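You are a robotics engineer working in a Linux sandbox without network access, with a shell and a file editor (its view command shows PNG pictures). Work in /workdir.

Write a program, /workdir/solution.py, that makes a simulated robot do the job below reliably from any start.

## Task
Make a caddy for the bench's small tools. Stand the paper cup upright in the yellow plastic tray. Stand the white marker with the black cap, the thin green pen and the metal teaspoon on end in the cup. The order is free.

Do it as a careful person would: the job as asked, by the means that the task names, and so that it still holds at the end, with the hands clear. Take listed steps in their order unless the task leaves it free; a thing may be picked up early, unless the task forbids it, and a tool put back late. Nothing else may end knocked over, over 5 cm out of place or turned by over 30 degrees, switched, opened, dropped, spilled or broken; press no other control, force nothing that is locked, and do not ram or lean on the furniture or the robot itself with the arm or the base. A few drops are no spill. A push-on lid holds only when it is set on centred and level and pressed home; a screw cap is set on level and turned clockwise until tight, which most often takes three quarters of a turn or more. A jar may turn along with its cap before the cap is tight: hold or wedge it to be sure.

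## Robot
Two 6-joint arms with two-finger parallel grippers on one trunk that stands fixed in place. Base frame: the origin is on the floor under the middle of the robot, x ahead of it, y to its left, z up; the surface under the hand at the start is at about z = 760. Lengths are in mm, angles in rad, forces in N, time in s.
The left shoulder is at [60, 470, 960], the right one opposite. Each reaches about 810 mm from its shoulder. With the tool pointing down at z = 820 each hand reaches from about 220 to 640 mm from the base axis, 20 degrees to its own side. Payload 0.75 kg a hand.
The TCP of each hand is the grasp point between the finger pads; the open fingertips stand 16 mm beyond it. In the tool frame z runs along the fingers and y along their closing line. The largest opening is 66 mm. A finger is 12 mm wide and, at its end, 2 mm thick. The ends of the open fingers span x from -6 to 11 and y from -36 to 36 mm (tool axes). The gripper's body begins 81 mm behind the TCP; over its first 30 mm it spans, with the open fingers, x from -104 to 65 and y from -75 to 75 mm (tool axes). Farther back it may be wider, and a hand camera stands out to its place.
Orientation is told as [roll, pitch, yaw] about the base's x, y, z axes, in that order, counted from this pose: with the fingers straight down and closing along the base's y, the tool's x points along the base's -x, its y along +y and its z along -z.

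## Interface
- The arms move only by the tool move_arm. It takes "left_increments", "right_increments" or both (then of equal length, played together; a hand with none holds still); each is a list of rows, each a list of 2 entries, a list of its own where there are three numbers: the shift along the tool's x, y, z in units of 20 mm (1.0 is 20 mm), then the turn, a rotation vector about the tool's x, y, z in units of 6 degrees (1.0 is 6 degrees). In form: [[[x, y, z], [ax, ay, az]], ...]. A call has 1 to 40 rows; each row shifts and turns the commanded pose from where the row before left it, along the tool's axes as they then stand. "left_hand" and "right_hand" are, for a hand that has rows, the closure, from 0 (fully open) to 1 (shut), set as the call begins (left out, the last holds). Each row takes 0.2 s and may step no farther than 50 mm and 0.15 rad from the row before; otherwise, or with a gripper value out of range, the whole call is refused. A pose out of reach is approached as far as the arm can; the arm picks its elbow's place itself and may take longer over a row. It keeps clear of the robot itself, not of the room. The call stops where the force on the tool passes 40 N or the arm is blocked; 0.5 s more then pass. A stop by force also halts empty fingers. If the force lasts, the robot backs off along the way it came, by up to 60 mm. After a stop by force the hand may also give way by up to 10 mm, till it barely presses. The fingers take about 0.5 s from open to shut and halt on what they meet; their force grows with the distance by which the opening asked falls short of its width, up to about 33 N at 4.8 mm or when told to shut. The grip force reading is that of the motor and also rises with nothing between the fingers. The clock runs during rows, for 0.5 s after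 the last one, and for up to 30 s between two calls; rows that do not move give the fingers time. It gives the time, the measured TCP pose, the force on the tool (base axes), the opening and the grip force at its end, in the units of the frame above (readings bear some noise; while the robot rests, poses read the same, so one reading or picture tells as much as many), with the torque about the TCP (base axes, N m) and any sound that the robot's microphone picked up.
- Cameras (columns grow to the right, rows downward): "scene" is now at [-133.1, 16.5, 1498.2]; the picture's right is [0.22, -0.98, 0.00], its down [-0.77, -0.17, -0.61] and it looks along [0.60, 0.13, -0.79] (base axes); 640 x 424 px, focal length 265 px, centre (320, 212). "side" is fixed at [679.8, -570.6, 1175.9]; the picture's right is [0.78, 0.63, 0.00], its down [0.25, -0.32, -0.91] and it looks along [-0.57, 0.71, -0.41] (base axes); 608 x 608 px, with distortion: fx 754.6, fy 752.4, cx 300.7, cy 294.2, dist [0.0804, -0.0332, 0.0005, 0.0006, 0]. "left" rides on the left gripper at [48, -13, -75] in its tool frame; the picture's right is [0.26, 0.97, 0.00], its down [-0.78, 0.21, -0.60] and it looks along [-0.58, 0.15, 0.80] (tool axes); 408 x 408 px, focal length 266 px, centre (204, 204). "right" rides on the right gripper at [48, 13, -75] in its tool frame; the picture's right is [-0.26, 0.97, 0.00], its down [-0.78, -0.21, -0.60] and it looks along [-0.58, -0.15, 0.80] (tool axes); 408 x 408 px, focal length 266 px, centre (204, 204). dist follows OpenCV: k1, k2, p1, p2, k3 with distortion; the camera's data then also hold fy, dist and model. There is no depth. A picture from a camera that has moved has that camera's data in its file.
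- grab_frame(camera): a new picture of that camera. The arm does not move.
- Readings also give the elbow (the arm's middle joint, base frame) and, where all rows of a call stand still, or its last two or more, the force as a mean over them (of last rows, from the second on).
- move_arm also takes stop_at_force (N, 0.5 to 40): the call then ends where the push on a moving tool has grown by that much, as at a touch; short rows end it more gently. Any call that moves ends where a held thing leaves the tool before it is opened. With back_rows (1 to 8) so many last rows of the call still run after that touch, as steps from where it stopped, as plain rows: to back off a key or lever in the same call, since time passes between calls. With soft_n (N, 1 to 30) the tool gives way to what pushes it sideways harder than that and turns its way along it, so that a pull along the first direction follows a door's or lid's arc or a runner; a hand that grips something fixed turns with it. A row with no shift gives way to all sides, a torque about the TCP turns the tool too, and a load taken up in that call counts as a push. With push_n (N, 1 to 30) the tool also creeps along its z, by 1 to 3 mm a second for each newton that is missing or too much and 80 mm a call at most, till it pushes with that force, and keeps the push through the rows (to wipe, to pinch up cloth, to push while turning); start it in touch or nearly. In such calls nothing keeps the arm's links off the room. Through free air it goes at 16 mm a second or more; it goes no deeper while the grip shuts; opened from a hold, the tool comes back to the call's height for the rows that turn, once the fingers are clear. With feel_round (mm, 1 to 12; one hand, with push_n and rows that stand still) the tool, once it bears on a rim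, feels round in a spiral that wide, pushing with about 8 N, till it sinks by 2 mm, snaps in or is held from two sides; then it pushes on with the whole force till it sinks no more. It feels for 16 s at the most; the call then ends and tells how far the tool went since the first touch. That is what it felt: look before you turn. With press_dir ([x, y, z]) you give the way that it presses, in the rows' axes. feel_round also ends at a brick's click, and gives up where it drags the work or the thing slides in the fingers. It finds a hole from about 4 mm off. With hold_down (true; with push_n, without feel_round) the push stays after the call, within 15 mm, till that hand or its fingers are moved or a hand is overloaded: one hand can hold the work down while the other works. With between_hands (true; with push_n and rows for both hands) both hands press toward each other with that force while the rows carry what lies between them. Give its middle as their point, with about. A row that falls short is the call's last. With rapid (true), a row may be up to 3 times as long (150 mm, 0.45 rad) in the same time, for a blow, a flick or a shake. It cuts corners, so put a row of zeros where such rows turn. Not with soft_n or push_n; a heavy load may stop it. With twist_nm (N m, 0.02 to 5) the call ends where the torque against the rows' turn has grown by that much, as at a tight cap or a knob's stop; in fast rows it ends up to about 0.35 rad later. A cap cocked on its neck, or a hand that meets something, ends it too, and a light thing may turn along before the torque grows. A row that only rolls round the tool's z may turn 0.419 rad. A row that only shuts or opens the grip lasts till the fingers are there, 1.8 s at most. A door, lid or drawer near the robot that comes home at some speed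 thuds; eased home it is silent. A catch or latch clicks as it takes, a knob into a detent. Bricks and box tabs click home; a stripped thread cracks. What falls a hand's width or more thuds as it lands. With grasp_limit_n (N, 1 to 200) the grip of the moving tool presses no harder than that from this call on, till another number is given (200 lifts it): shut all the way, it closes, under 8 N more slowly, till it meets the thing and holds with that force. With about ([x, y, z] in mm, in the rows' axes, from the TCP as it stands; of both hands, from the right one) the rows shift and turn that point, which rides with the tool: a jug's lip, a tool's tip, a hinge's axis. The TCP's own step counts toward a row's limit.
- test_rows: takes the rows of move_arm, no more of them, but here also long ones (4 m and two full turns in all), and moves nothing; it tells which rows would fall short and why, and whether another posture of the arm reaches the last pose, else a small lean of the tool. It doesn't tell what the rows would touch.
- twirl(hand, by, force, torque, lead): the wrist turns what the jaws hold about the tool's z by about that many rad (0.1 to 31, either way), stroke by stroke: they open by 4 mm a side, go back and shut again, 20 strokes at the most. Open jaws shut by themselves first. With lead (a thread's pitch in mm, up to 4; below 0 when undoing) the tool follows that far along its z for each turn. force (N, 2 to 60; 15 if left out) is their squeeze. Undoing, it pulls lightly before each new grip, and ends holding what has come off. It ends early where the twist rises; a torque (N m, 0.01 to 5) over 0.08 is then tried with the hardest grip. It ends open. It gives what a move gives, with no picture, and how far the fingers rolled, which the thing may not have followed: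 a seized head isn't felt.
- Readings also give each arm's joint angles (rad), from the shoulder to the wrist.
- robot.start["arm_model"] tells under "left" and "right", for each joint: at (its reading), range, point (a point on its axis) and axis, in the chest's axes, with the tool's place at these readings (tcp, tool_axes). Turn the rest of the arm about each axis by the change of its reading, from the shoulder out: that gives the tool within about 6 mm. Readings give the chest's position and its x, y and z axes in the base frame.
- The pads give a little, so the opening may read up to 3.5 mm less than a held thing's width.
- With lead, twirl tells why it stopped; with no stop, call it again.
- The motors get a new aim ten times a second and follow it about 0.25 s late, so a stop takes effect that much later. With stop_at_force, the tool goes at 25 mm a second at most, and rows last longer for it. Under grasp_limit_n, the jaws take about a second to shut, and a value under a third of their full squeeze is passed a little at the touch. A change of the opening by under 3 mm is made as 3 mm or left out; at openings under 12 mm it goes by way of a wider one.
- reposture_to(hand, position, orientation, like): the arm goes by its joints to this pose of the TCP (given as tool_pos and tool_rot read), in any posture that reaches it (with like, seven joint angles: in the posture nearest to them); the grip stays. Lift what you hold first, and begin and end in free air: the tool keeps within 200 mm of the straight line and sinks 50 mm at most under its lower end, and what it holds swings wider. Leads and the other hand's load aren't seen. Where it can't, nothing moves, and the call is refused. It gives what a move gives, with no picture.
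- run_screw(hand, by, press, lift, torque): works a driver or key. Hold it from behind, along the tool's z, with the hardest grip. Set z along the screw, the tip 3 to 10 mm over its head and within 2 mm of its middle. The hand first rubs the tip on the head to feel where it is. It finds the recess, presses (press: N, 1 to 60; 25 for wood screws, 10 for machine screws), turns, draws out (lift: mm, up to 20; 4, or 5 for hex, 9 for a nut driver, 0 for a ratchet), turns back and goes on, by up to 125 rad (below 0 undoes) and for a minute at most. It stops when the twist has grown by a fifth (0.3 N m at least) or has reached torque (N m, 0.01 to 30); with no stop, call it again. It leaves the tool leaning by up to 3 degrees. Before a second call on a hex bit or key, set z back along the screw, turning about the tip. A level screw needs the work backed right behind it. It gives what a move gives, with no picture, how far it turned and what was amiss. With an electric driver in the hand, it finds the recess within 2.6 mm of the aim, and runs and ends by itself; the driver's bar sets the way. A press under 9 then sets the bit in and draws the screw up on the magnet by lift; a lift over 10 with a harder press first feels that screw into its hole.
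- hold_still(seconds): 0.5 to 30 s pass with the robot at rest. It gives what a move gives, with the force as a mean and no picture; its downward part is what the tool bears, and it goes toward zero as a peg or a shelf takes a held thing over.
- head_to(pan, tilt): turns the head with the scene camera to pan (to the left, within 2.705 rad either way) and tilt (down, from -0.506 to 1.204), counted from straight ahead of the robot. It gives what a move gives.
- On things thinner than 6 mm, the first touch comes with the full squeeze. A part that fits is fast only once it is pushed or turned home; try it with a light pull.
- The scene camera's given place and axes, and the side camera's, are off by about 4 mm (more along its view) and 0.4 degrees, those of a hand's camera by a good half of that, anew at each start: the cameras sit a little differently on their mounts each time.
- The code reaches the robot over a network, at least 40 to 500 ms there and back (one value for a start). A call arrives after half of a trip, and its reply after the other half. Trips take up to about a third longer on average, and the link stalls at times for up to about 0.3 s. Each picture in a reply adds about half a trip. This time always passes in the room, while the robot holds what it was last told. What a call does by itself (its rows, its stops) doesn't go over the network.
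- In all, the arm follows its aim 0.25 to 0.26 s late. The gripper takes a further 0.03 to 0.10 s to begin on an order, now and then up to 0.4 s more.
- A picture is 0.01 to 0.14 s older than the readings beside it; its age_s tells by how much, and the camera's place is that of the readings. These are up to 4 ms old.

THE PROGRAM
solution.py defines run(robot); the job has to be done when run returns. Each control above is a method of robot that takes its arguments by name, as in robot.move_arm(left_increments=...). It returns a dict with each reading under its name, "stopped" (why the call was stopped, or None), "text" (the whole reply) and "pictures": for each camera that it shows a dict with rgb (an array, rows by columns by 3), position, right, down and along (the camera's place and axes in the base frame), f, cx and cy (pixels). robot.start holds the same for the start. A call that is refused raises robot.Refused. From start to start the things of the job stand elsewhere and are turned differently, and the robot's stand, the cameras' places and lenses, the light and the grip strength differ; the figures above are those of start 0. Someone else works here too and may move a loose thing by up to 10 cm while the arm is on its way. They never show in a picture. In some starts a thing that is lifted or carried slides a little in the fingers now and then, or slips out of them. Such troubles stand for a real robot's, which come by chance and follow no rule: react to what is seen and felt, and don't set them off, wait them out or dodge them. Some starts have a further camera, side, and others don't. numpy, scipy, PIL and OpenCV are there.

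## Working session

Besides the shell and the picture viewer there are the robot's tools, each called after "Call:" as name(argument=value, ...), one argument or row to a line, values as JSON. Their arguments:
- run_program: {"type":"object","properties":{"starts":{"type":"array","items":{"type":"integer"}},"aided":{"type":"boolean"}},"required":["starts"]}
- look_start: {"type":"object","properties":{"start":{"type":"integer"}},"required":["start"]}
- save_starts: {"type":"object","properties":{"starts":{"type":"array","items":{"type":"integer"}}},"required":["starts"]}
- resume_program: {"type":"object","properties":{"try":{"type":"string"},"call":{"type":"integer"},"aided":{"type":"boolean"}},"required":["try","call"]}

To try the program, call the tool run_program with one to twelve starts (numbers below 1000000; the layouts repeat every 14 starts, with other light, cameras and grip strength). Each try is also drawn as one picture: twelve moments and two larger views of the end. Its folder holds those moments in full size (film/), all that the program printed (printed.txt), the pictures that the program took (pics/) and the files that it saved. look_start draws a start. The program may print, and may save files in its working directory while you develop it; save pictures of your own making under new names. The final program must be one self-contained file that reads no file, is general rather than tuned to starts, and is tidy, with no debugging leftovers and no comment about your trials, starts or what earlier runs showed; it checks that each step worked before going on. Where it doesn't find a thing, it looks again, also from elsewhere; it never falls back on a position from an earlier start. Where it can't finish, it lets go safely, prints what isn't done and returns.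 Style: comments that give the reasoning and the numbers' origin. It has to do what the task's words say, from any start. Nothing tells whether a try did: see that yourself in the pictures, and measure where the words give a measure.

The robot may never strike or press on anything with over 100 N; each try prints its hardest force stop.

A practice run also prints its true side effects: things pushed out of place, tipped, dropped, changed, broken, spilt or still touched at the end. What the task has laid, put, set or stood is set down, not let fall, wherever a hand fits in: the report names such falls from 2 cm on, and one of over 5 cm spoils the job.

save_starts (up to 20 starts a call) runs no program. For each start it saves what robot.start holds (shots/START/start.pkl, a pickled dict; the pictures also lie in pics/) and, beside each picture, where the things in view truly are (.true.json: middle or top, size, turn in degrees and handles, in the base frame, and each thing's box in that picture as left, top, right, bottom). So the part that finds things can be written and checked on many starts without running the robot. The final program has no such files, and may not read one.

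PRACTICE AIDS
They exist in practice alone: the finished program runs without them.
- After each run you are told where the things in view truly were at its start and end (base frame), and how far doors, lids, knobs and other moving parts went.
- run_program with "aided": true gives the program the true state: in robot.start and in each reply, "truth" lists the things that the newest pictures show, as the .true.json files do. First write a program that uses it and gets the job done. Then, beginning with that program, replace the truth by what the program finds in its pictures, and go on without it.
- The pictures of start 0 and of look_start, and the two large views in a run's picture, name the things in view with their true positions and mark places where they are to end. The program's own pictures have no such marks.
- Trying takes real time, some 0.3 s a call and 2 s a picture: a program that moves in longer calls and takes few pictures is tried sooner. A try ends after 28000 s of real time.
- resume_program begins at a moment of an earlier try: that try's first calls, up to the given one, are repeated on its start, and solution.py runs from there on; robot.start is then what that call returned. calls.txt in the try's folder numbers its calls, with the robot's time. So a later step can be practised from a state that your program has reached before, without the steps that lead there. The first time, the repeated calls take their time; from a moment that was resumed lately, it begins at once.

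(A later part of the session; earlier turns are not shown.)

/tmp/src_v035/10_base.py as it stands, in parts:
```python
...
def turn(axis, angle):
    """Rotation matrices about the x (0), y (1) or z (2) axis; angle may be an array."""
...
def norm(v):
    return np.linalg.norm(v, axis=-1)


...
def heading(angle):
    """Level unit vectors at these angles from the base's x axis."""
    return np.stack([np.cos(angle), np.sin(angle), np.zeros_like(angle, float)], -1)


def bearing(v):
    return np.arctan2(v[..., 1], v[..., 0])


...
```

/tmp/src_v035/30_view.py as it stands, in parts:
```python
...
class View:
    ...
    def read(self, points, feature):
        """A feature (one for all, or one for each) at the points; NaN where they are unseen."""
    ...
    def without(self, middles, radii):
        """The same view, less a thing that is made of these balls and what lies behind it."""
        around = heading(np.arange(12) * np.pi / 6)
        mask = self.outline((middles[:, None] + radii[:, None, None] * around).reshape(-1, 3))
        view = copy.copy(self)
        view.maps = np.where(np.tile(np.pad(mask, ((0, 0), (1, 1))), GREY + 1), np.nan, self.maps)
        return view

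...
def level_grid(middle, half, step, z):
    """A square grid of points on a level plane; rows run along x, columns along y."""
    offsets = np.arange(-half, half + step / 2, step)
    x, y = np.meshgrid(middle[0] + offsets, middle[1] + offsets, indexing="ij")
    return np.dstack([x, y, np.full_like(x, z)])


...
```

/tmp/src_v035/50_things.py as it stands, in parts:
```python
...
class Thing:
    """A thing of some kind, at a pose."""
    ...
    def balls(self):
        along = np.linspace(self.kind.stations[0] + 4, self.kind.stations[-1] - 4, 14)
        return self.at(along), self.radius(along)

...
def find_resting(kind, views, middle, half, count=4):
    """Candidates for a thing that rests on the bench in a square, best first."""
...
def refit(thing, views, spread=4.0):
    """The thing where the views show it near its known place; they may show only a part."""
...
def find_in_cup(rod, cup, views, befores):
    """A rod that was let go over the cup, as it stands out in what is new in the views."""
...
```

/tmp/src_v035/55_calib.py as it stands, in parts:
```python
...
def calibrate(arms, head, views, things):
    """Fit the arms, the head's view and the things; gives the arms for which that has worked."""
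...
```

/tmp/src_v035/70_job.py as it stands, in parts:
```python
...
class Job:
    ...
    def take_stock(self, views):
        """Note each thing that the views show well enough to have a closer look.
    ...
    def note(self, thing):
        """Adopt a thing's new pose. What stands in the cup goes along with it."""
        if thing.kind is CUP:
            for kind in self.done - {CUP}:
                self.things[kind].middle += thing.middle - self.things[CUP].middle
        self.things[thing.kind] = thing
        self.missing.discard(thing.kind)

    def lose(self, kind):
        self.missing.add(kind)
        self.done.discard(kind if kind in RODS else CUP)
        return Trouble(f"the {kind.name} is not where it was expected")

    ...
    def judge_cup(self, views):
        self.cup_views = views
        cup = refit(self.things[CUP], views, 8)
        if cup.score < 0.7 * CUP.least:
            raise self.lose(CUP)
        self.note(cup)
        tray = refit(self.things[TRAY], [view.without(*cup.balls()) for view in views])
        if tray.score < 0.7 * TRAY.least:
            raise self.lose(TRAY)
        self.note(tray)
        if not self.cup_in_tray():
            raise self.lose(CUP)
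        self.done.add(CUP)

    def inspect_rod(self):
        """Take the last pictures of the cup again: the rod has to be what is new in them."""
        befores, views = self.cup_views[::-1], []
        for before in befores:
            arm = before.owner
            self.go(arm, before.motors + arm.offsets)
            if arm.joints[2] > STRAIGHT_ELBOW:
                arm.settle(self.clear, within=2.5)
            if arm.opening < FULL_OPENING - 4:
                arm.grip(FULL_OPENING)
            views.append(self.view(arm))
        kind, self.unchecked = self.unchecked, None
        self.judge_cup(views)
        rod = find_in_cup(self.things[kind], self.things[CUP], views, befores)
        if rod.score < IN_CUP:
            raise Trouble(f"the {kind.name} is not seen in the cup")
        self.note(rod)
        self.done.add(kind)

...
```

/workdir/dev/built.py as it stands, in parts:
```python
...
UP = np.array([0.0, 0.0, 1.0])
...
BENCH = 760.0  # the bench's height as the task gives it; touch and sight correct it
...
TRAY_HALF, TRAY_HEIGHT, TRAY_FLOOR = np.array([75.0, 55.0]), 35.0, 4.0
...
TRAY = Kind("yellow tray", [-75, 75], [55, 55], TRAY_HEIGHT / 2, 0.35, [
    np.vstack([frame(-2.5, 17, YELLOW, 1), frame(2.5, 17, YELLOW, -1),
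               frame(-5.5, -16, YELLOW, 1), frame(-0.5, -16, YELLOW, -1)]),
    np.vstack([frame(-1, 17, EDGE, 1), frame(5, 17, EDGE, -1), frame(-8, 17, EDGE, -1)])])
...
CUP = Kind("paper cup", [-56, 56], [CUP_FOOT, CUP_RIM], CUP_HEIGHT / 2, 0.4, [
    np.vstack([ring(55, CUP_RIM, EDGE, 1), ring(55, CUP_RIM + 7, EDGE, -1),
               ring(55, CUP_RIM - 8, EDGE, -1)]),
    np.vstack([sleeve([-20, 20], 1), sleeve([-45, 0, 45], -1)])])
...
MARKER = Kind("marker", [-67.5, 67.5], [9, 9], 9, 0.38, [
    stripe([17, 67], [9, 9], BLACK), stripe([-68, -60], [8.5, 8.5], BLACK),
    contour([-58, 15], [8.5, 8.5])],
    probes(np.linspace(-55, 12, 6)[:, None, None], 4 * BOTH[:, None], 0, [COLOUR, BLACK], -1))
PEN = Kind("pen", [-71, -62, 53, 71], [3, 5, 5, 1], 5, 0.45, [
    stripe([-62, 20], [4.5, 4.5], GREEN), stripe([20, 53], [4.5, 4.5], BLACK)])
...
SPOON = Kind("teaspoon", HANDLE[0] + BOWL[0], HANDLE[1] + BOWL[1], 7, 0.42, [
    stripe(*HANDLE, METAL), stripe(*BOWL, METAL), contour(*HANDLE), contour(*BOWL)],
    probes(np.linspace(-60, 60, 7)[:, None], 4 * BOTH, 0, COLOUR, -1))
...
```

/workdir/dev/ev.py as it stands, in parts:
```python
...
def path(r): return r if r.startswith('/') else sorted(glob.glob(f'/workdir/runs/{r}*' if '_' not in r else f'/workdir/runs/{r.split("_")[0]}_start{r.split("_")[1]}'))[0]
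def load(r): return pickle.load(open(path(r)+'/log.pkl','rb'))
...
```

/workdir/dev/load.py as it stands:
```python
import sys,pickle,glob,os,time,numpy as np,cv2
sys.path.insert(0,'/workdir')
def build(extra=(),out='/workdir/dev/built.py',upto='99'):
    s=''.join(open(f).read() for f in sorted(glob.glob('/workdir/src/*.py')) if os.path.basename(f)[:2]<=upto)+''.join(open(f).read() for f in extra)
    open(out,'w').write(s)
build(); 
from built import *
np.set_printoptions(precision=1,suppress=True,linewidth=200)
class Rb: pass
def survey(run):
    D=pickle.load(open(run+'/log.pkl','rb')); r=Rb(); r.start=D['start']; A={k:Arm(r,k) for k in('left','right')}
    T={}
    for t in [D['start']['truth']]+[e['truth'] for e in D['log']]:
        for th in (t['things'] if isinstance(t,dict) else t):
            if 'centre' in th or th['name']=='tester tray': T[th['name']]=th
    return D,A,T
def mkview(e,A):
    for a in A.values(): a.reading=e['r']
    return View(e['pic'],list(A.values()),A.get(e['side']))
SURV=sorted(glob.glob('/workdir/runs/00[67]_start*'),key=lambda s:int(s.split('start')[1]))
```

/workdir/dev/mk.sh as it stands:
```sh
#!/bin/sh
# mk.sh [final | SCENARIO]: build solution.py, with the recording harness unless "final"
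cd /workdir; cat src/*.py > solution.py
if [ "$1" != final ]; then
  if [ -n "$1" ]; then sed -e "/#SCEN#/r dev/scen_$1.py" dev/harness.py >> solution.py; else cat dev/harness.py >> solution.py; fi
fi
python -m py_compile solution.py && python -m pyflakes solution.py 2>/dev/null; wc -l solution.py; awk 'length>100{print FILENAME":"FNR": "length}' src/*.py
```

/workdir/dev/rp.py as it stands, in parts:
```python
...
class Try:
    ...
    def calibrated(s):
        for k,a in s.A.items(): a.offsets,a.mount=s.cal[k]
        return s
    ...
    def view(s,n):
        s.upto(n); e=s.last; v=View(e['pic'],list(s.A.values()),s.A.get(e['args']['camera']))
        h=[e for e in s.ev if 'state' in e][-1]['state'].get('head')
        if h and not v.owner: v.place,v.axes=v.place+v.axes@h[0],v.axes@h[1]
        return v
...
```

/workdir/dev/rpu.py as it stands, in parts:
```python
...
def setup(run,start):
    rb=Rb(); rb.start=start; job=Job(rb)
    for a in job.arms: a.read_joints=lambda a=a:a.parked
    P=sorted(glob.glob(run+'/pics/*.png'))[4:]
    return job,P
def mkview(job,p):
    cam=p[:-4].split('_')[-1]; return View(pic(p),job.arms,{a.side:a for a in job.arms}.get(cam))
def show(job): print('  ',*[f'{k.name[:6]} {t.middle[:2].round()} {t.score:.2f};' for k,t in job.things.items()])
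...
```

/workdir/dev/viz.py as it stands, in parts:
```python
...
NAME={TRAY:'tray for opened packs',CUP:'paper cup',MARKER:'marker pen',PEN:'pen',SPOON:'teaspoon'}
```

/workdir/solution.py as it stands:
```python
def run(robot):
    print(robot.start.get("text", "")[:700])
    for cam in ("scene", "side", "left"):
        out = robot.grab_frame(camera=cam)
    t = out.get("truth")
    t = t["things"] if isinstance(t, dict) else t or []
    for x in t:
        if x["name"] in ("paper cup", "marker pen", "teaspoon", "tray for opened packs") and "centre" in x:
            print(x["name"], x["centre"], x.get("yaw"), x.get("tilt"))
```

Call:
resume_program(
  try="036_start28012",
  call=202,
  aided=true,
)

```text
start 28012: the program ran to its end; ended at 404 s after 3 calls; force stops 0; side effects: marker is still touched; picture: runs/038_start28012/film.png
truly, at the start (base frame, mm): paper cup middle [272.0, -92.0, 816.0], turned -89.0 degrees; tester tray top [329.0, 45.0, 764.0], turned -93.0 degrees; marker pen middle [428.0, 252.0, 769.0], turned -79.0 degrees; paper cup top [272.0, -92.0, 765.0], turned -89.0 degrees; pen middle [343.0, 191.0, 765.0], turned -97.0 degrees; teaspoon middle [325.0, -199.0, 767.0], turned 152.0 degrees; tray for opened packs middle [329.0, 45.0, 777.0], turned -93.0 degrees; sponge middle [520.0, -120.0, 776.0]; tasting dish middle [520.0, 100.0, 775.0], turned -90.0 degrees; tasting dish middle [520.0, 0.0, 775.0], turned -90.0 degrees; stock card middle [520.0, 290.0, 760.0], turned -87.0 degrees; microfibre cloth middle [529.0, -349.0, 773.0], its own corners [[539.0, -280.0, 763.0], [608.0, -376.0, 774.0], [535.0, -463.0, 778.0], [415.0, -302.0, 763.0]], 56% lying open; ink pad middle [650.0, 220.0, 768.0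], turned -90.0 degrees
truly, at the end (base frame, mm): paper cup middle [329.0, 45.0, 820.0], turned 33.0 degrees; tester tray top [329.0, 45.0, 764.0], turned -93.0 degrees; marker pen middle [326.0, 28.0, 993.0], turned 71.0 degrees; paper cup top [329.0, 45.0, 769.0], turned 33.0 degrees; pen middle [343.0, 191.0, 765.0], turned -97.0 degrees; teaspoon middle [316.0, 38.0, 832.0], turned 27.0 degrees; tray for opened packs middle [329.0, 45.0, 777.0], turned -93.0 degrees; tasting dish middle [520.0, 0.0, 775.0], turned -90.0 degrees; tasting dish middle [520.0, 100.0, 775.0], turned -90.0 degrees; sponge middle [520.0, -120.0, 776.0]; stock card middle [509.0, 289.0, 760.0], turned -87.0 degrees
truly, parts that move: clear key slides from 0 (shut) to 3 (open) mm: -0 at the start, -0 to -0 on the way, -0 at the end; check scale tare button slides from 0 (shut) to 2 (open) mm: -0 at the start, -0 to -0 on the way, -0 at the end; print key slides from 0 (shut) to 3 (open) mm: -0 at the start, -0 to -0 on the way, -0 at the end; label printer hood turns from 0 (shut) to 100 (open) degrees: -0 at the start, -0 to -0 on the way, -0 at the end; relish carton front flap turns from 0 (shut) to 150 (open) degrees: -0 at the start, -0 to -0 on the way, -0 at the end
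taken
paper cup [329.0, 45.0, 820.0] 33.0 0
marker pen [326.0, 28.0, 993.0] 71.0 98
teaspoon [316.0, 38.0, 832.0] 27.0 67
tray for opened packs [329.0, 45.0, 777.0] -93.0 0
```

```bash
cd /workdir; python - <<'E'
from PIL import Image, ImageDraw
import glob
r='runs/036_start28012/'
ims=[]
for n in ['099_right','103_right','105_right','129_right','132_right','135_right','139_left','141_left','145_left']:
    try: im=Image.open(r+'pics/'+n+'.png').convert('RGB').resize((400,400),Image.LANCZOS)
    except Exception as e: print(e); continue
    ImageDraw.Draw(im).text((3,3),n,fill='red'); ims.append(im)
for p in sorted(glob.glob('runs/037_start28012/pics/*'))[::1]:
    if p.endswith('png') and not p.split('/')[-1].startswith('000'):
        im=Image.open(p).convert('RGB').resize((400,400),Image.LANCZOS); ImageDraw.Draw(im).text((3,3),p[5:],fill='red'); ims.append(im)
S=Image.new('RGB',(1200,400*((len(ims)+2)//3)))
for i,im in enumerate(ims): S.paste(im,(400*(i%3),400*(i//3)))
S.save('v/a.png')
E
ls runs/037_start28012/pics
```

```text
239_scene.json
239_scene.png
240_side.json
240_side.png
241_left.json
241_left.png
```

View /workdir/v/a.png

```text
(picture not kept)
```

```bash
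cd /workdir; sh dev/mk.sh final; md5sum solution.py /tmp/final_v035.py
grep -n "FOOT_GAP\|IN_CUP\|^CUP_\|^TRAY_\|^RODS\|RELEASE_GAP =" solution.py; sed -n 361,376p solution.py; sed -n 410,458p solution.py; sed -n 750,816p solution.py; cat dev/viz.py | head -30; cat dev/ins2.py
```

```text
1917 solution.py
a6f6453c67f23bc7ab824e867ec1bccc  solution.py
a6f6453c67f23bc7ab824e867ec1bccc  /tmp/final_v035.py
644:TRAY_HALF, TRAY_HEIGHT, TRAY_FLOOR = np.array([75.0, 55.0]), 35.0, 4.0
645:CUP_FOOT, CUP_RIM, CUP_HEIGHT, CUP_FLOOR = 29.0, 44.0, 112.0, 5.0
646:CUP_TAPER = (CUP_RIM - CUP_FOOT) / CUP_HEIGHT
681:RODS = (SPOON, MARKER, PEN)  # the widest goes first, while the cup has most room
1164:CUP_LIFT = TRAY_HEIGHT + 15  # over the tray's wall, also if it slides a little in the fingers
1233:FOOT_GAP = 5.0  # between a rod's foot and the cup's floor as it is let go: the hand's own error
1234:RELEASE_GAP = 12.0  # how far the fingers open over the cup: little, to spare the other rods
1247:    feet = cup.at(CUP_FLOOR + FOOT_GAP - CUP_HEIGHT / 2) + foot * CUP_FOOT * 0.6
1389:IN_CUP = 0.15  # find_in_cup's score from which a rod is there
1688:        if rod.score < IN_CUP:
def picture_pose(picture):
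    axes = np.array([picture["right"], picture["down"], picture["along"]], float).T
    return np.array(picture["position"], float), Rotation.from_matrix(axes).as_matrix()


# ---------------------------------------------------------------------------- the robot's shape

# A finger's cross-sections in tool axes, fitted to its outline in the hand cameras: z, least
# and most x, and how far its inner and outer face lie beyond half the opening.
FINGER = np.array([[16, -2, 8, 0, 3], [-50, -25, 22, 6, 30], [-72, -22, 20, 6, 30]], float)
FINGERTIP = np.array([3.0, 0.0, 16.0])  # midway between the fingers' ends
# The robot's own table: its front edge, half width and top (the shoulders are 127 mm higher).
STAND_FRONT, STAND_HALF_WIDTH, STAND_TOP = 175.0, 600.0, 833.0
BASE_RADIUS = 95.0  # the robot lets no part of a hand come within 85 mm of its arm's first axis


class View:
    """A picture, with its camera's pose, as maps of how yellow, green, ... each pixel is."""

    def __init__(self, picture, arms, owner=None):
        self.rgb = np.asarray(picture["rgb"], np.float32) + 1
        self.tones = cv2.GaussianBlur(np.log(self.rgb + 15), (0, 0), 0.6)
        self.focal = picture["f"]
        self.middle = np.array([picture["cx"], picture["cy"]]) - 0.5
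        self.place, self.axes = picture_pose(picture)
        self.owner = owner
        if owner:
            # The camera's given pose is the freshest reading of the arm's motors.
            rot = self.axes @ owner.given_mount[1].T
            self.motors = owner.solve(self.place - rot @ owner.given_mount[0], rot)
            self.update_pose()
        self.free = self.robot_mask(arms) == 0
        # The maps lie side by side, NaN where the robot is in the way and in a column between.
        maps = np.where(self.free, self.feature_maps(), np.nan)
        maps = np.pad(maps, ((0, 0), (0, 0), (1, 1)), constant_values=np.nan)
        self.maps = np.hstack(list(maps)).astype(np.float32)

    def update_pose(self):
        self.place, self.axes = self.owner.camera_pose(self.motors + self.owner.offsets)

    def project(self, points):
        """Pixels and depths of points."""
        local = (points - self.place) @ self.axes
        depth = local[..., 2]
        return local[..., :2] * self.focal / np.maximum(depth, 1)[..., None] + self.middle, depth

    def read(self, points, feature):
        """A feature (one for all, or one for each) at the points; NaN where they are unseen."""
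        pixels, depth = self.project(points)
        width = self.rgb.shape[1]
        column = np.where(depth > 20, np.clip(pixels[..., 0], -1, width), -1)
        flat = np.stack([column + 1 + feature * (width + 2), np.clip(pixels[..., 1], -2, 999)], -1)
        table = np.resize(flat.astype(np.float32), (depth.size // 1024 + 1, 1024, 2))
        values = cv2.remap(self.maps, table, None, cv2.INTER_LINEAR, borderValue=np.nan)
        return values.ravel()[:depth.size].reshape(depth.shape)

    def without(self, middles, radii):
        """The same view, less a thing that is made of these balls and what lies behind it."""
        around = heading(np.arange(12) * np.pi / 6)
        mask = self.outline((middles[:, None] + radii[:, None, None] * around).reshape(-1, 3))
        view = copy.copy(self)
        view.maps = np.where(np.tile(np.pad(mask, ((0, 0), (1, 1))), GREY + 1), np.nan, self.maps)
        return view

    def outline(self, points):


def climb(score, start, spread, rounds=9):
    """The best parameters near a start, by ever closer guesses; score takes them in rows."""
    best = np.array(start, float)
    for k in range(rounds):
        guesses = best + np.roll(JITTER, k, 1)[:, :len(best)] * np.array(spread) * 0.72 ** k
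        values = score(guesses)
        best = guesses[values.argmax()]
    return best, values.max()


def scan(kind, views, middle, half, count):
    """The likeliest places and bearings of a thing that rests on the bench in a square.

    Its probes are slid over the views as laid flat at the probes' height.
    """
    step, pad = 2.5, 40  # the padding, in cells, holds the longest thing's probes
    points, weights = kind.points, kind.weights
    angles = np.radians(np.arange(0, 180 if kind is TRAY else 360, 4))
    if kind is CUP:  # it stands on end, and only its rim is level
        points, weights, angles = np.roll(points, -1, 1), weights[:, :1], [0]
    plane = level_grid(middle, half + pad * step, step, BENCH + kind.height)

    @functools.cache
    def laid_flat(feature, height):
        return pooled(views, lambda view: plane + height * UP, feature, DOUBT).astype(np.float32)

    size = len(plane) - 2 * pad
    scores = []
    for angle in angles:
        shifts = np.round(points[:, :2] @ turn(2, angle)[:2, :2].T / step).astype(int) + pad
        parts = np.zeros((weights.shape[1], size, size), np.float32)
        for probe, part in np.argwhere(weights):
            i, j = shifts[probe]
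            values = laid_flat(kind.features[probe], points[probe, 2])[i:i + size, j:j + size]
            cv2.scaleAdd(values, weights[probe, part], parts[part], parts[part])
        scores.append(fair_mean(parts, 0))
    best, bearings = np.max(scores, 0), np.take(angles, np.argmax(scores, 0))
    peaks = np.argwhere(best == ndimage.maximum_filter(best, 11))
    peaks = peaks[np.argsort(-best[tuple(peaks.T)])[:count]]
    return [(*plane[i + pad, j + pad, :2], bearings[i, j]) for i, j in peaks]


def find_resting(kind, views, middle, half, count=4):
    """Candidates for a thing that rests on the bench in a square, best first."""
    def pose(x):
        middles = np.concatenate([x[..., :2], np.full_like(x[..., :1], BENCH + kind.height)], -1)
        return middles, middles * 0 + UP if kind is CUP else heading(x[..., 2])

    found = []
    for seed in scan(kind, views, middle, half, count):
        best, score = climb(lambda x: kind.score(views, *pose(x)), seed, [3, 3, 0.05])
        found.append(Thing(kind, *pose(best), score))
    return sorted(found, key=lambda thing: -thing.score)


def refit(thing, views, spread=4.0):
    """The thing where the views show it near its known place; they may show only a part."""
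    def pose(x):
        return thing.middle + x * [1, 1, 0], apply(turn(2, x[..., 2]), thing.way)

    best, score = climb(lambda x: thing.kind.part_score(views, *pose(x)), np.zeros(3),
                        [spread, spread, spread / 100])
    return Thing(thing.kind, *pose(best), score)


from load import *
def draw(im,v,th,scale=1,col=None):
    px,d=v.project(th.kind.probe_points(v,th.middle,th.way))
    for p,w,dd in zip(px,th.kind.weights.sum(1),d):
        if dd>20: cv2.circle(im,(int((p[0]+.5)*scale),int((p[1]+.5)*scale)),1,col or ((255,0,0) if w>0 else (0,80,255)),-1)
def crop(v,th,size=270,span=110):
    px,d=v.project(th.middle); s=size/2/(span*v.focal/d)
    M=np.array([[s,0,size/2-s*px[0]],[0,s,size/2-s*px[1]]])
    im=np.clip(cv2.warpAffine(v.rgb*np.where(v.free,1,0.6)[...,None].astype(np.float32),M,(size,size),flags=cv2.INTER_CUBIC)*1.3,0,255).astype(np.uint8)
    P,dd=v.project(th.kind.probe_points(v,th.middle,th.way))
    for p,w in zip(P*s+M[:,2],th.kind.weights.sum(1)):
        if abs(p).max()<2000: cv2.circle(im,(int(p[0]+.5),int(p[1]+.5)),1,(255,0,0) if w>0 else (0,80,255),-1)
    return im
def bestview(V,th):
    return min(V,key=lambda v:norm(v.place-th.middle)+2000*np.isnan(v.read(th.kind.probe_points(v,th.middle,th.way),GREY)).mean())
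def sheet(ims,n,path='/workdir/v/a.png'):
    ims=list(ims)
    while len(ims)%n: ims.append(ims[0]*0)
    cv2.imwrite(path,np.vstack([np.hstack(ims[i:i+n]) for i in range(0,len(ims),n)])[...,::-1])
def label(im,t): cv2.putText(im,t,(3,14),0,0.45,(0,0,0),3); cv2.putText(im,t,(3,14),0,0.45,(255,255,0),1); return im
NAME={TRAY:'tray for opened packs',CUP:'paper cup',MARKER:'marker pen',PEN:'pen',SPOON:'teaspoon'}
"""ins2.py GLOB: at release, the rod's distance from the cup's axis at the rim: as believed and true"""
import sys,glob,ev,numpy as np
for d in sorted(glob.glob('/workdir/runs/'+sys.argv[1])):
    D=ev.load(d); T={}; out=[]; meas=0
    for e in D['ev']:
        if 'truth' in e: T.update(e['truth'])
        if e.get('tag','').startswith('stand_rod') and e['type']=='in': nm=e['tag'].split()[1]; k=ev.TN[nm]; meas=0
        if e.get('tag','').startswith('measure_load'): meas=1
        if e['type']=='move_arm': m=e
        if e.get('tag','').startswith('let_go') and meas:
            if e['type']=='in': s=e['tag'].split()[1]; F=m['r'][s+'_contact_force']; c=np.array(T['paper cup']['centre']); r=np.array(T[k]['centre'])
            else:
                S=e['state']['things']; mid,w,_=S[nm]; ce=S['paper cup'][0]; w=w*np.sign(w[2])
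                rim=lambda p,c:(p+w*(876-p[2])/w[2]-c)[:2]; foot=(mid-w*69-ce)[:2]; b=rim(mid,ce); u=b/np.linalg.norm(b)
                out.append(f"{k[:3]} F{F[2]:3.0f} rim {np.linalg.norm(b):.0f} foot {foot@u:3.0f} err{ev.I(r-c-(mid-ce))} rad{(r-c-(mid-ce))[:2]@u:+.0f}".ljust(45)); meas=0
    print(d[-11:],'|'.join(out))
```

Call:
save_starts(
  starts=[28012],
)

```text
shots/28012: start.pkl, pics/000_scene.true.json, pics/000_right.true.json, pics/000_left.true.json, pics/000_side.true.json
```

```bash
cd /workdir/dev; cat load.py; cat > t_pushed.py <<'E'
from rpu import *
import pickle
run='/workdir/runs/036_start28012'
start=pickle.load(open('/workdir/shots/28012/start.pkl','rb'))
job,P=setup(run,start)
byn={int(p.split('/')[-1][:3]):p for p in P}
head=mkview(job,P[0]); pan=start['head pan, tilt'][0]
job.things[TRAY]=find_resting(TRAY,[head],550*heading(pan),480)[0]; job.take_stock([head]); show(job)
V=[mkview(job,p) for p in P[1:17]]
print([a.side for a in calibrate(job.arms,head,V,list(job.things.values()))]); job.take_stock(V); show(job)
B=[mkview(job,byn[n]) for n in (139,141,145)]; A=[mkview(job,byn[n]) for n in (240,244,246)]
cup=refit(Thing(CUP,np.array([329,45,BENCH+TRAY_FLOOR+CUP.height]),UP),B,8); print('before',cup.middle,cup.score,CUP.least)
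c2=refit(cup,A,8); print('after, near',c2.middle,c2.score)
c3=max((refit(Thing(CUP,m,UP),A,8) for m in level_grid(cup.middle,30,15,cup.middle[2]).reshape(-1,3)),key=lambda t:t.score); print('after, wide',c3.middle,c3.score)
tr=refit(job.things[TRAY],[v.without(*c3.balls()) for v in A]); print('tray',tr.middle,tr.score,TRAY.least,(c3.middle-tr.middle)@turn(2,bearing(tr.way)))
pickle.dump(dict(cup=cup.middle,c3=c3.middle),open('/tmp/p.pkl','wb'))
for shift in (0*UP,c3.middle-cup.middle):
    bs=[copy.copy(b) for b in B[::-1]]
    for b in bs: b.place=b.place+shift
    for kind in (MARKER,PEN,SPOON):
        for up in (1,-1):
            r=find_in_cup(Thing(kind,cup.middle,up*UP),c3,A,bs); print(shift.round(),kind.name,up,r.middle.round(),r.way.round(2),round(r.score,2))
E
python t_pushed.py
```

```text
import sys,pickle,glob,os,time,numpy as np,cv2
sys.path.insert(0,'/workdir')
def build(extra=(),out='/workdir/dev/built.py',upto='99'):
    s=''.join(open(f).read() for f in sorted(glob.glob('/workdir/src/*.py')) if os.path.basename(f)[:2]<=upto)+''.join(open(f).read() for f in extra)
    open(out,'w').write(s)
build(); 
from built import *
np.set_printoptions(precision=1,suppress=True,linewidth=200)
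class Rb: pass
def survey(run):
    D=pickle.load(open(run+'/log.pkl','rb')); r=Rb(); r.start=D['start']; A={k:Arm(r,k) for k in('left','right')}
    T={}
    for t in [D['start']['truth']]+[e['truth'] for e in D['log']]:
        for th in (t['things'] if isinstance(t,dict) else t):
            if 'centre' in th or th['name']=='tester tray': T[th['name']]=th
    return D,A,T
def mkview(e,A):
    for a in A.values(): a.reading=e['r']
    return View(e['pic'],list(A.values()),A.get(e['side']))
SURV=sorted(glob.glob('/workdir/runs/00[67]_start*'),key=lambda s:int(s.split('start')[1]))
   yellow [340.  44.] 0.33; paper  [284. -95.] 0.38; pen [359. 191.] 0.66; marker [443. 252.] 0.51; teaspo [ 341. -204.] 0.54;
['left', 'right']
   yellow [334.  43.] 0.33; paper  [275. -95.] 0.61; pen [350. 190.] 0.88; marker [435. 251.] 0.57; teaspo [ 332. -202.] 0.46;
before [335.  42. 820.] 0.5209396621936881 0.4
after, near [330.  36. 820.] 0.11018120245048557
after, wide [347.  66. 820.] 0.4708137257377149
tray [336.  51. 778.] 0.48109768902359146 0.35 [ -9. -16.  42.]
[0. 0. 0.] marker 1 [351.  56. 831.] [-0. -0.  1.] 0.08
[0. 0. 0.] marker -1 [352.  56. 831.] [ 0.  0. -1.] 0.37
[0. 0. 0.] pen 1 [350.  93. 835.] [-0.  0.  1.] -0.1
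[0. 0. 0.] pen -1 [344.  76. 833.] [ 0. -0. -1.] -0.14
[0. 0. 0.] teaspoon 1 [349.  59. 832.] [-0. -0.  1.] 0.29
[0. 0. 0.] teaspoon -1 [345. 100. 837.] [ 0. -0. -1.] 0.21
[12. 24.  0.] marker 1 [352.  62. 832.] [-0. -0.  1.] 0.1
[12. 24.  0.] marker -1 [352.  62. 832.] [ 0.  0. -1.] 0.39
[12. 24.  0.] pen 1 [360.  93. 840.] [-0.  0.  1.] -0.07
[12. 24.  0.] pen -1 [353.  83. 832.] [-0. -0. -1.] -0.16
[12. 24.  0.] teaspoon 1 [344.  48. 837.] [-0. -0.  1.] 0.22
[12. 24.  0.] teaspoon -1 [350.  97. 836.] [ 0. -0. -1.] 0.24
```

```bash
cd /workdir; python - <<'E'
p='src/70_job.py'; s=open(p).read()
old='''        self.cup_views = views
        cup = refit(self.things[CUP], views, 8)
        if cup.score < 0.7 * CUP.least:
            raise self.lose(CUP)
'''
new='''        self.cup_views = views
        cup = refit(self.things[CUP], views, 8)
        if cup.score < CUP.least:
            # A rod that meets another may push the cup up to the tray's wall, 46 mm at the most.
            places = level_grid(self.things[CUP].middle, 45, 15, cup.middle[2]).reshape(-1, 3)
            cup = max(cup, *(refit(Thing(CUP, place, UP), views, 8) for place in places),
                      key=lambda fit: fit.score)
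        if cup.score < 0.7 * CUP.least:
            raise self.lose(CUP)
'''
assert old in s; s=s.replace(old,new)
old='''        kind, self.unchecked = self.unchecked, None
        self.judge_cup(views)
'''
new='''        kind, self.unchecked = self.unchecked, None
        stood = self.things[CUP].middle
        self.judge_cup(views)
        for before in befores:  # a cup that has been pushed along is not to count as new
            before.place = before.place + self.things[CUP].middle - stood
'''
assert old in s; s=s.replace(old,new)
open(p,'w').write(s)
E
cat dev/t_incup2.py; sed -n 525,531p solution.py; sed -n 582,606p solution.py; ls runs | tr '\n' ' ' | cut -c1-3000
```

```text
"""t_incup2.py GLOB [-s]: replay find_in_cup for each inspect_rod"""
from rp import *
def cases(g):
    for f in sorted(glob.glob('/workdir/runs/'+g)):
        t=Try(f).calibrated(); prev=None; cur=None; depth=0
        for i,e in enumerate(t.ev):
            tag=e.get('tag','').split(' ')[0]
            if tag in('inspect_cup','inspect_rod','inspect_again'):
                if e['type']=='in': cur=[]; st=e['state']
                else:
                    if len(cur)==3:
                        if tag!='inspect_cup' and prev:
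                            kind={k.name:k for k in RODS}[e['tag'].split(' ',1)[1]]
                            B=[t.view(n) for n in prev[::-1]]; V=[t.view(n) for n in cur]
                            m,w,sc=st['things'][kind.name]; rod=Thing(kind,m,w,sc)
                            m,w,sc=e['state']['things'][CUP.name]; cup=Thing(CUP,m,w,sc)
                            tr=t.truth[NAME[kind]]; tc=np.array(t.truth[NAME[CUP]]['centre'])
                            yield f[14:],tag,cur,rod,cup,V,B,tr,tc
                        prev=cur
                    cur=None
            elif cur is not None and e.get('pic'): cur.append(e['n'])
if __name__=='__main__':
    ims=[]
    for name,tag,N,rod,cup,V,B,tr,tc in cases(sys.argv[1]):
        t0=time.time(); f=find_in_cup(rod,cup,V,B)
        print(name,tag,N,rod.kind.name,'rel',(rod.middle-cup.middle).round(),'fit',(f.middle-cup.middle).round(),'true',(np.array(tr['centre'])-tc).round(),'err',norm(f.middle-cup.middle-np.array(tr['centre'])+tc).round(),'s %.2f'%f.score,'%.1fs'%(time.time()-t0))
        if '-s' in sys.argv:
            for v,b in zip(V,B):
                size=200; px,d=v.project(cup.at(45)); s=size/2/(80*v.focal/d); M=np.array([[s,0,size/2-s*px[0]],[0,s,size/2-s*px[1]]])
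                im=cv2.warpAffine(v.rgb,M,(size,size),flags=cv2.INTER_CUBIC); im=np.clip(im*230/np.percentile(im,98),0,255).astype(np.uint8)
                ch=cv2.warpAffine(np.nan_to_num(change_map(v,b,cup.at(30)),nan=.3).astype(np.float32),M,(size,size)); ch=np.repeat((ch*255).astype(np.uint8)[...,None],3,2)
                for p in v.project(f.balls()[0])[0]*s+M[:,2]: cv2.circle(ch,(int(p[0]),int(p[1])),2,(255,0,0),-1)
                ims+=[label(im,name[9:]+' '+rod.kind.name),ch]
    if ims: sheet(ims,6)
def level_grid(middle, half, step, z):
    """A square grid of points on a level plane; rows run along x, columns along y."""
    offsets = np.arange(-half, half + step / 2, step)
    x, y = np.meshgrid(middle[0] + offsets, middle[1] + offsets, indexing="ij")
    return np.dstack([x, y, np.full_like(x, z)])


    def readings(self, views, middles, ways, unseen):
        places = functools.partial(self.probe_points, middles=middles, ways=ways)
        return pooled(views, places, self.features, unseen)

    def score(self, views, middles, ways):
        """How well the whole thing fits at each pose: 0 for bare bench, 1 at the very best."""
        return fair_mean(self.readings(views, middles, ways, DOUBT) @ self.weights_for(views), -1)

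    def part_score(self, views, middles, ways):
        """The same for a thing that is partly hidden: only what can be seen of it counts."""
        values = self.readings(views, middles, ways, np.nan)
        weights = self.weights_for(views).mean(1)
        seen = np.isfinite(values)
        shown = seen @ np.maximum(weights, 0)
        # Probes against count as much as those for, also where most of them are hidden.
        against = np.nan_to_num(values) @ np.minimum(weights, 0)
        against *= shown * np.minimum(weights, 0).sum() / (seen @ np.minimum(weights, 0) - 1e-6)
        return (np.nan_to_num(values) @ np.maximum(weights, 0) + against) / (0.7 * shown + 0.3)


def fair_mean(parts, axis):
    """A mean in which the worst part counts most, so that all parts have to be there."""
    return 0.6 * parts.mean(axis) + 0.4 * parts.min(axis)


002_start10 003_start0 004_start0 004_start14 005_start0 006_start0 006_start10 007_start1 007_start11 007_start12 007_start13 007_start2 007_start3 007_start4 007_start5 007_start6 007_start7 007_start8 007_start9 008_start1 009_start1 009_start2 010_start1 010_start2 011_start10 011_start13 011_start3 011_start4 011_start5 011_start6 011_start7 011_start8 012_start3 012_start7 013_start0 013_start10 013_start5 013_start6 013_start8 013_start9 014_start11 014_start12 014_start13 014_start15 014_start16 014_start4 015_start21 015_start23 015_start24 015_start25 015_start28 016_start21 017_start21 017_start29 017_start30 017_start31 018_start11 018_start15 018_start31 019_start15 019_start31 020_start31 020_start32 021_start31 021_start32 022_start33 022_start34 022_start35 022_start36 023_start1 023_start3 024_start1 024_start3 025_start0 025_start11 025_start13 025_start9 026_start42 026_start43 026_start44 026_start45 026_start46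 026_start47 026_start48 027_start49 027_start50 027_start51 027_start52 027_start53 027_start54 027_start55 028_start56 028_start57 028_start62 028_start66 029_start66 029_start67 029_start69 030_start1400 030_start1401 030_start1402 030_start1403 030_start1404 030_start1405 030_start1406 031_start1407 031_start1408 031_start1409 031_start1410 031_start1411 031_start1412 031_start1413 032_start1408 033_start1400 033_start1408 033_start1410 034_start70 034_start77 035_start28000 035_start28001 035_start28002 035_start28003 035_start28004 035_start28005 035_start28006 036_start28007 036_start28008 036_start28009 036_start28010 036_start28011 036_start28012 036_start28013 037_start28012 038_start28012 
```

```bash
cd /workdir/dev; cat > t_shift.py <<'E'
"""t_shift.py RUN..: replay each inspect_rod with and without following the cup"""
from rp import *
from multiprocessing import Pool
def one(f):
    out=[]
    try: t=Try(f).calibrated()
    except Exception: return out
    prev=cur=None
    for e in t.ev:
        tag=e.get('tag','').split(' ')[0]
        if tag in('stand_rod','inspect_again') and e['type']=='in': kind={k.name:k for k in RODS}[e['tag'].split(' ',1)[1]]
        if tag in('inspect_cup','inspect_rod','inspect_again'):
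            if e['type']=='in': cur=[]; st=e['state']
            else:
                if len(cur)==3:
                    if tag!='inspect_cup' and prev:
                        B=[t.view(n) for n in prev[::-1]]; V=[t.view(n) for n in cur]
                        m,w,sc=st['things'][kind.name]; rod=Thing(kind,m,w if abs(w[2])>.3 else UP,sc)
                        old=Thing(CUP,st['things'][CUP.name][0],UP); cup=refit(old,V,8); near=cup.score; t0=time.time()
                        wide=max((refit(Thing(CUP,p,UP),V,8) for p in level_grid(old.middle,45,15,old.middle[2]).reshape(-1,3)),key=lambda c:c.score); dt=time.time()-t0
                        if near<CUP.least and wide.score>near: cup=wide
                        a=find_in_cup(rod,cup,V,B)
                        for b in B: b.place=b.place+cup.middle-old.middle
                        b=find_in_cup(rod,cup,V,B)
                        tr=t.truth.get(NAME[kind]); tc=t.truth.get(NAME[CUP])
                        if tr and tc:
                            rel=np.array(tr['centre'])-tc['centre']; isin=norm(rel[:2])<40 and tr['centre'][2]>810 and tc['tilt']<5
                            out.append((f[14:],tag,kind.name,isin,tc['tilt'],near,wide.score,norm(wide.middle-cup.middle),norm(cup.middle-old.middle),a.score,b.score,norm(a.middle-cup.middle-rel),norm(b.middle-cup.middle-rel),dt))
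                    prev=cur
                cur=None
        elif cur is not None and e.get('pic'): cur.append(e['n'])
    return out
if __name__=='__main__':
    F=[f for g in sys.argv[1:] for f in sorted(glob.glob('/workdir/runs/'+g)) if os.path.exists(f+'/log.pkl')]
    R=[r for o in Pool(min(os.cpu_count(),4)).map(one,F,1) for r in o]; pickle.dump(R,open('/tmp/shift.pkl','wb'))
    for isin in (True,False):
        X=np.array([r[5:] for r in R if r[3]==isin],float); print('in' if isin else 'not in',len(X))
        for i,n in enumerate('near wide widegap moved score_old score_new err_old err_new secs'.split()): print('  ',n,np.percentile(X[:,i],[0,10,50,90,100]).round(2).tolist())
    for r in R:
        if r[4]>3 or r[5]<.42 or r[8]>6 or (r[10]>.15)!=r[3] or (r[9]>.15)!=r[3]: print(*[round(float(x),2) if not isinstance(x,(str,bool,np.bool_)) else x for x in r])
E
nproc; OMP_NUM_THREADS=1 timeout 570 python t_shift.py '01[89]_*' '02*' '03[234]_*'
```

```text
2
in 117
   near [0.33, 0.41, 0.48, 0.57, 0.67]
   wide [0.33, 0.41, 0.48, 0.57, 0.67]
   widegap [0.0, 0.0, 0.06, 0.14, 4.87]
   moved [0.13, 0.26, 1.05, 3.75, 13.89]
   score_old [0.17, 0.33, 0.43, 0.59, 0.71]
   score_new [0.17, 0.32, 0.43, 0.58, 0.71]
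   err_old [0.43, 1.75, 3.59, 16.64, 20.88]
   err_new [0.48, 1.76, 3.59, 17.3, 22.32]
   secs [1.6, 1.68, 1.78, 2.07, 2.37]
not in 3
   near [0.11, 0.12, 0.19, 0.41, 0.46]
   wide [0.15, 0.16, 0.19, 0.41, 0.46]
   widegap [0.0, 0.0, 0.0, 0.02, 0.02]
   moved [2.15, 6.46, 23.68, 41.69, 46.2]
   score_old [0.05, 0.06, 0.11, 0.18, 0.2]
   score_new [0.03, 0.04, 0.05, 0.11, 0.12]
   err_old [93.34, 105.46, 153.93, 198.95, 210.2]
   err_new [104.85, 114.87, 154.97, 199.22, 210.28]
   secs [1.7, 1.71, 1.75, 1.81, 1.82]
020_start31 inspect_rod marker True 0.0 0.39 0.39 0.0 1.25 0.41 0.4 3.45 3.34 1.72
020_start32 inspect_rod marker False 62.0 0.19 0.19 0.0 23.68 0.2 0.12 153.93 154.97 1.75
021_start31 inspect_rod pen True 0.0 0.39 0.39 0.0 0.73 0.6 0.6 2.49 2.5 1.72
021_start32 inspect_rod pen True 0.0 0.41 0.41 0.11 0.74 0.53 0.54 2.91 2.91 1.82
022_start36 inspect_rod pen True 0.0 0.51 0.51 0.13 9.78 0.41 0.4 3.59 3.69 1.75
024_start1 inspect_rod teaspoon False 77.0 0.11 0.15 0.0 46.2 0.11 0.05 93.34 104.85 1.7
025_start0 inspect_rod marker True 0.0 0.47 0.47 0.06 7.48 0.29 0.31 5.21 4.76 1.74
025_start0 inspect_rod pen True 0.0 0.42 0.42 0.01 0.42 0.57 0.57 3.19 3.24 1.71
025_start9 inspect_rod teaspoon True 0.0 0.57 0.57 0.04 6.6 0.3 0.39 10.12 12.85 1.7
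026_start42 inspect_rod marker True 0.0 0.49 0.49 0.07 13.89 0.45 0.17 5.7 5.71 1.76
026_start45 inspect_rod marker True 0.0 0.42 0.42 0.07 1.67 0.36 0.37 3.77 4.09 1.76
026_start45 inspect_rod pen True 0.0 0.4 0.4 0.0 1.3 0.34 0.32 5.54 5.64 1.67
026_start47 inspect_rod marker True 0.0 0.42 0.42 0.1 0.31 0.5 0.5 3.98 3.98 1.7
026_start47 inspect_rod pen True 0.0 0.4 0.4 0.0 0.43 0.5 0.5 3.81 3.79 1.68
027_start52 inspect_rod marker True 0.0 0.39 0.39 0.0 0.72 0.58 0.6 20.82 22.32 2.01
027_start52 inspect_rod pen True 0.0 0.37 0.37 0.0 11.3 0.41 0.43 3.44 3.38 1.77
029_start66 inspect_rod marker True 0.0 0.4 0.4 0.11 6.62 0.22 0.21 3.33 3.32 1.69
029_start66 inspect_rod pen True 0.0 0.39 0.39 0.0 4.69 0.6 0.53 1.73 1.76 2.08
029_start69 inspect_rod marker True 0.0 0.38 0.38 0.0 3.93 0.23 0.38 6.33 17.64 2.37
029_start69 inspect_rod pen True 0.0 0.33 0.33 0.0 0.27 0.7 0.7 2.76 2.79 2.05
033_start1410 inspect_rod marker True 0.0 0.4 0.4 0.0 1.05 0.48 0.46 3.97 3.7 1.78
033_start1410 inspect_rod pen True 0.0 0.39 0.39 0.0 1.77 0.59 0.56 2.99 2.95 1.87
```

```bash
cd /workdir; python - <<'E'
p='src/70_job.py'; s=open(p).read()
old='''        stood = self.things[CUP].middle
        self.judge_cup(views)
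        for before in befores:  # a cup that has been pushed along is not to count as new
            before.place = before.place + self.things[CUP].middle - stood
'''
new='''        self.judge_cup(views)
'''
assert old in s; s=s.replace(old,new)
old='''            # A rod that meets another may push the cup up to the tray's wall, 46 mm at the most.
'''
new='''            # A rod that meets another may push the cup as far as the tray's wall, 45 mm or so.
'''
assert old in s; s=s.replace(old,new)
open(p,'w').write(s)
E
sh dev/mk.sh final; diff /tmp/final_v035.py solution.py; md5sum solution.py; cp solution.py /tmp/final_v039.py
cd dev; cat > t_pushed2.py <<'E'
from rpu import *
import pickle
run='/workdir/runs/036_start28012'
start=pickle.load(open('/workdir/shots/28012/start.pkl','rb'))
job,P=setup(run,start)
byn={int(p.split('/')[-1][:3]):p for p in P}
head=mkview(job,P[0]); pan=start['head pan, tilt'][0]
job.things[TRAY]=find_resting(TRAY,[head],550*heading(pan),480)[0]; job.take_stock([head])
V=[mkview(job,p) for p in P[1:17]]
calibrate(job.arms,head,V,list(job.things.values())); job.take_stock(V)
B=[mkview(job,byn[n]) for n in (139,141,145)]; A=[mkview(job,byn[n]) for n in (240,244,246)]
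job.note(Thing(CUP,np.array([329,45,BENCH+TRAY_FLOOR+CUP.height]),UP)); job.judge_cup(B); show(job)
job.judge_cup(A); show(job); print([k.name for k in job.done])
print(find_in_cup(Thing(MARKER,job.things[CUP].middle,-UP),job.things[CUP],A,B[::-1]).score)
E
python t_pushed2.py
```

```text
1922 solution.py
1662a1663,1667
>         if cup.score < CUP.least:
>             # A rod that meets another may push the cup as far as the tray's wall, 45 mm or so.
>             places = level_grid(self.things[CUP].middle, 45, 15, cup.middle[2]).reshape(-1, 3)
>             cup = max(cup, *(refit(Thing(CUP, place, UP), views, 8) for place in places),
>                       key=lambda fit: fit.score)
cfb955f23b67531cbd153999414aac07  solution.py
   yellow [334.  43.] 0.55; paper  [335.  42.] 0.52; pen [350. 190.] 0.88; marker [435. 251.] 0.57; teaspo [ 332. -202.] 0.46;
   yellow [336.  50.] 0.48; paper  [347.  66.] 0.47; pen [350. 190.] 0.88; marker [435. 251.] 0.57; teaspo [ 332. -202.] 0.46;
['paper cup']
0.367451333956132
```

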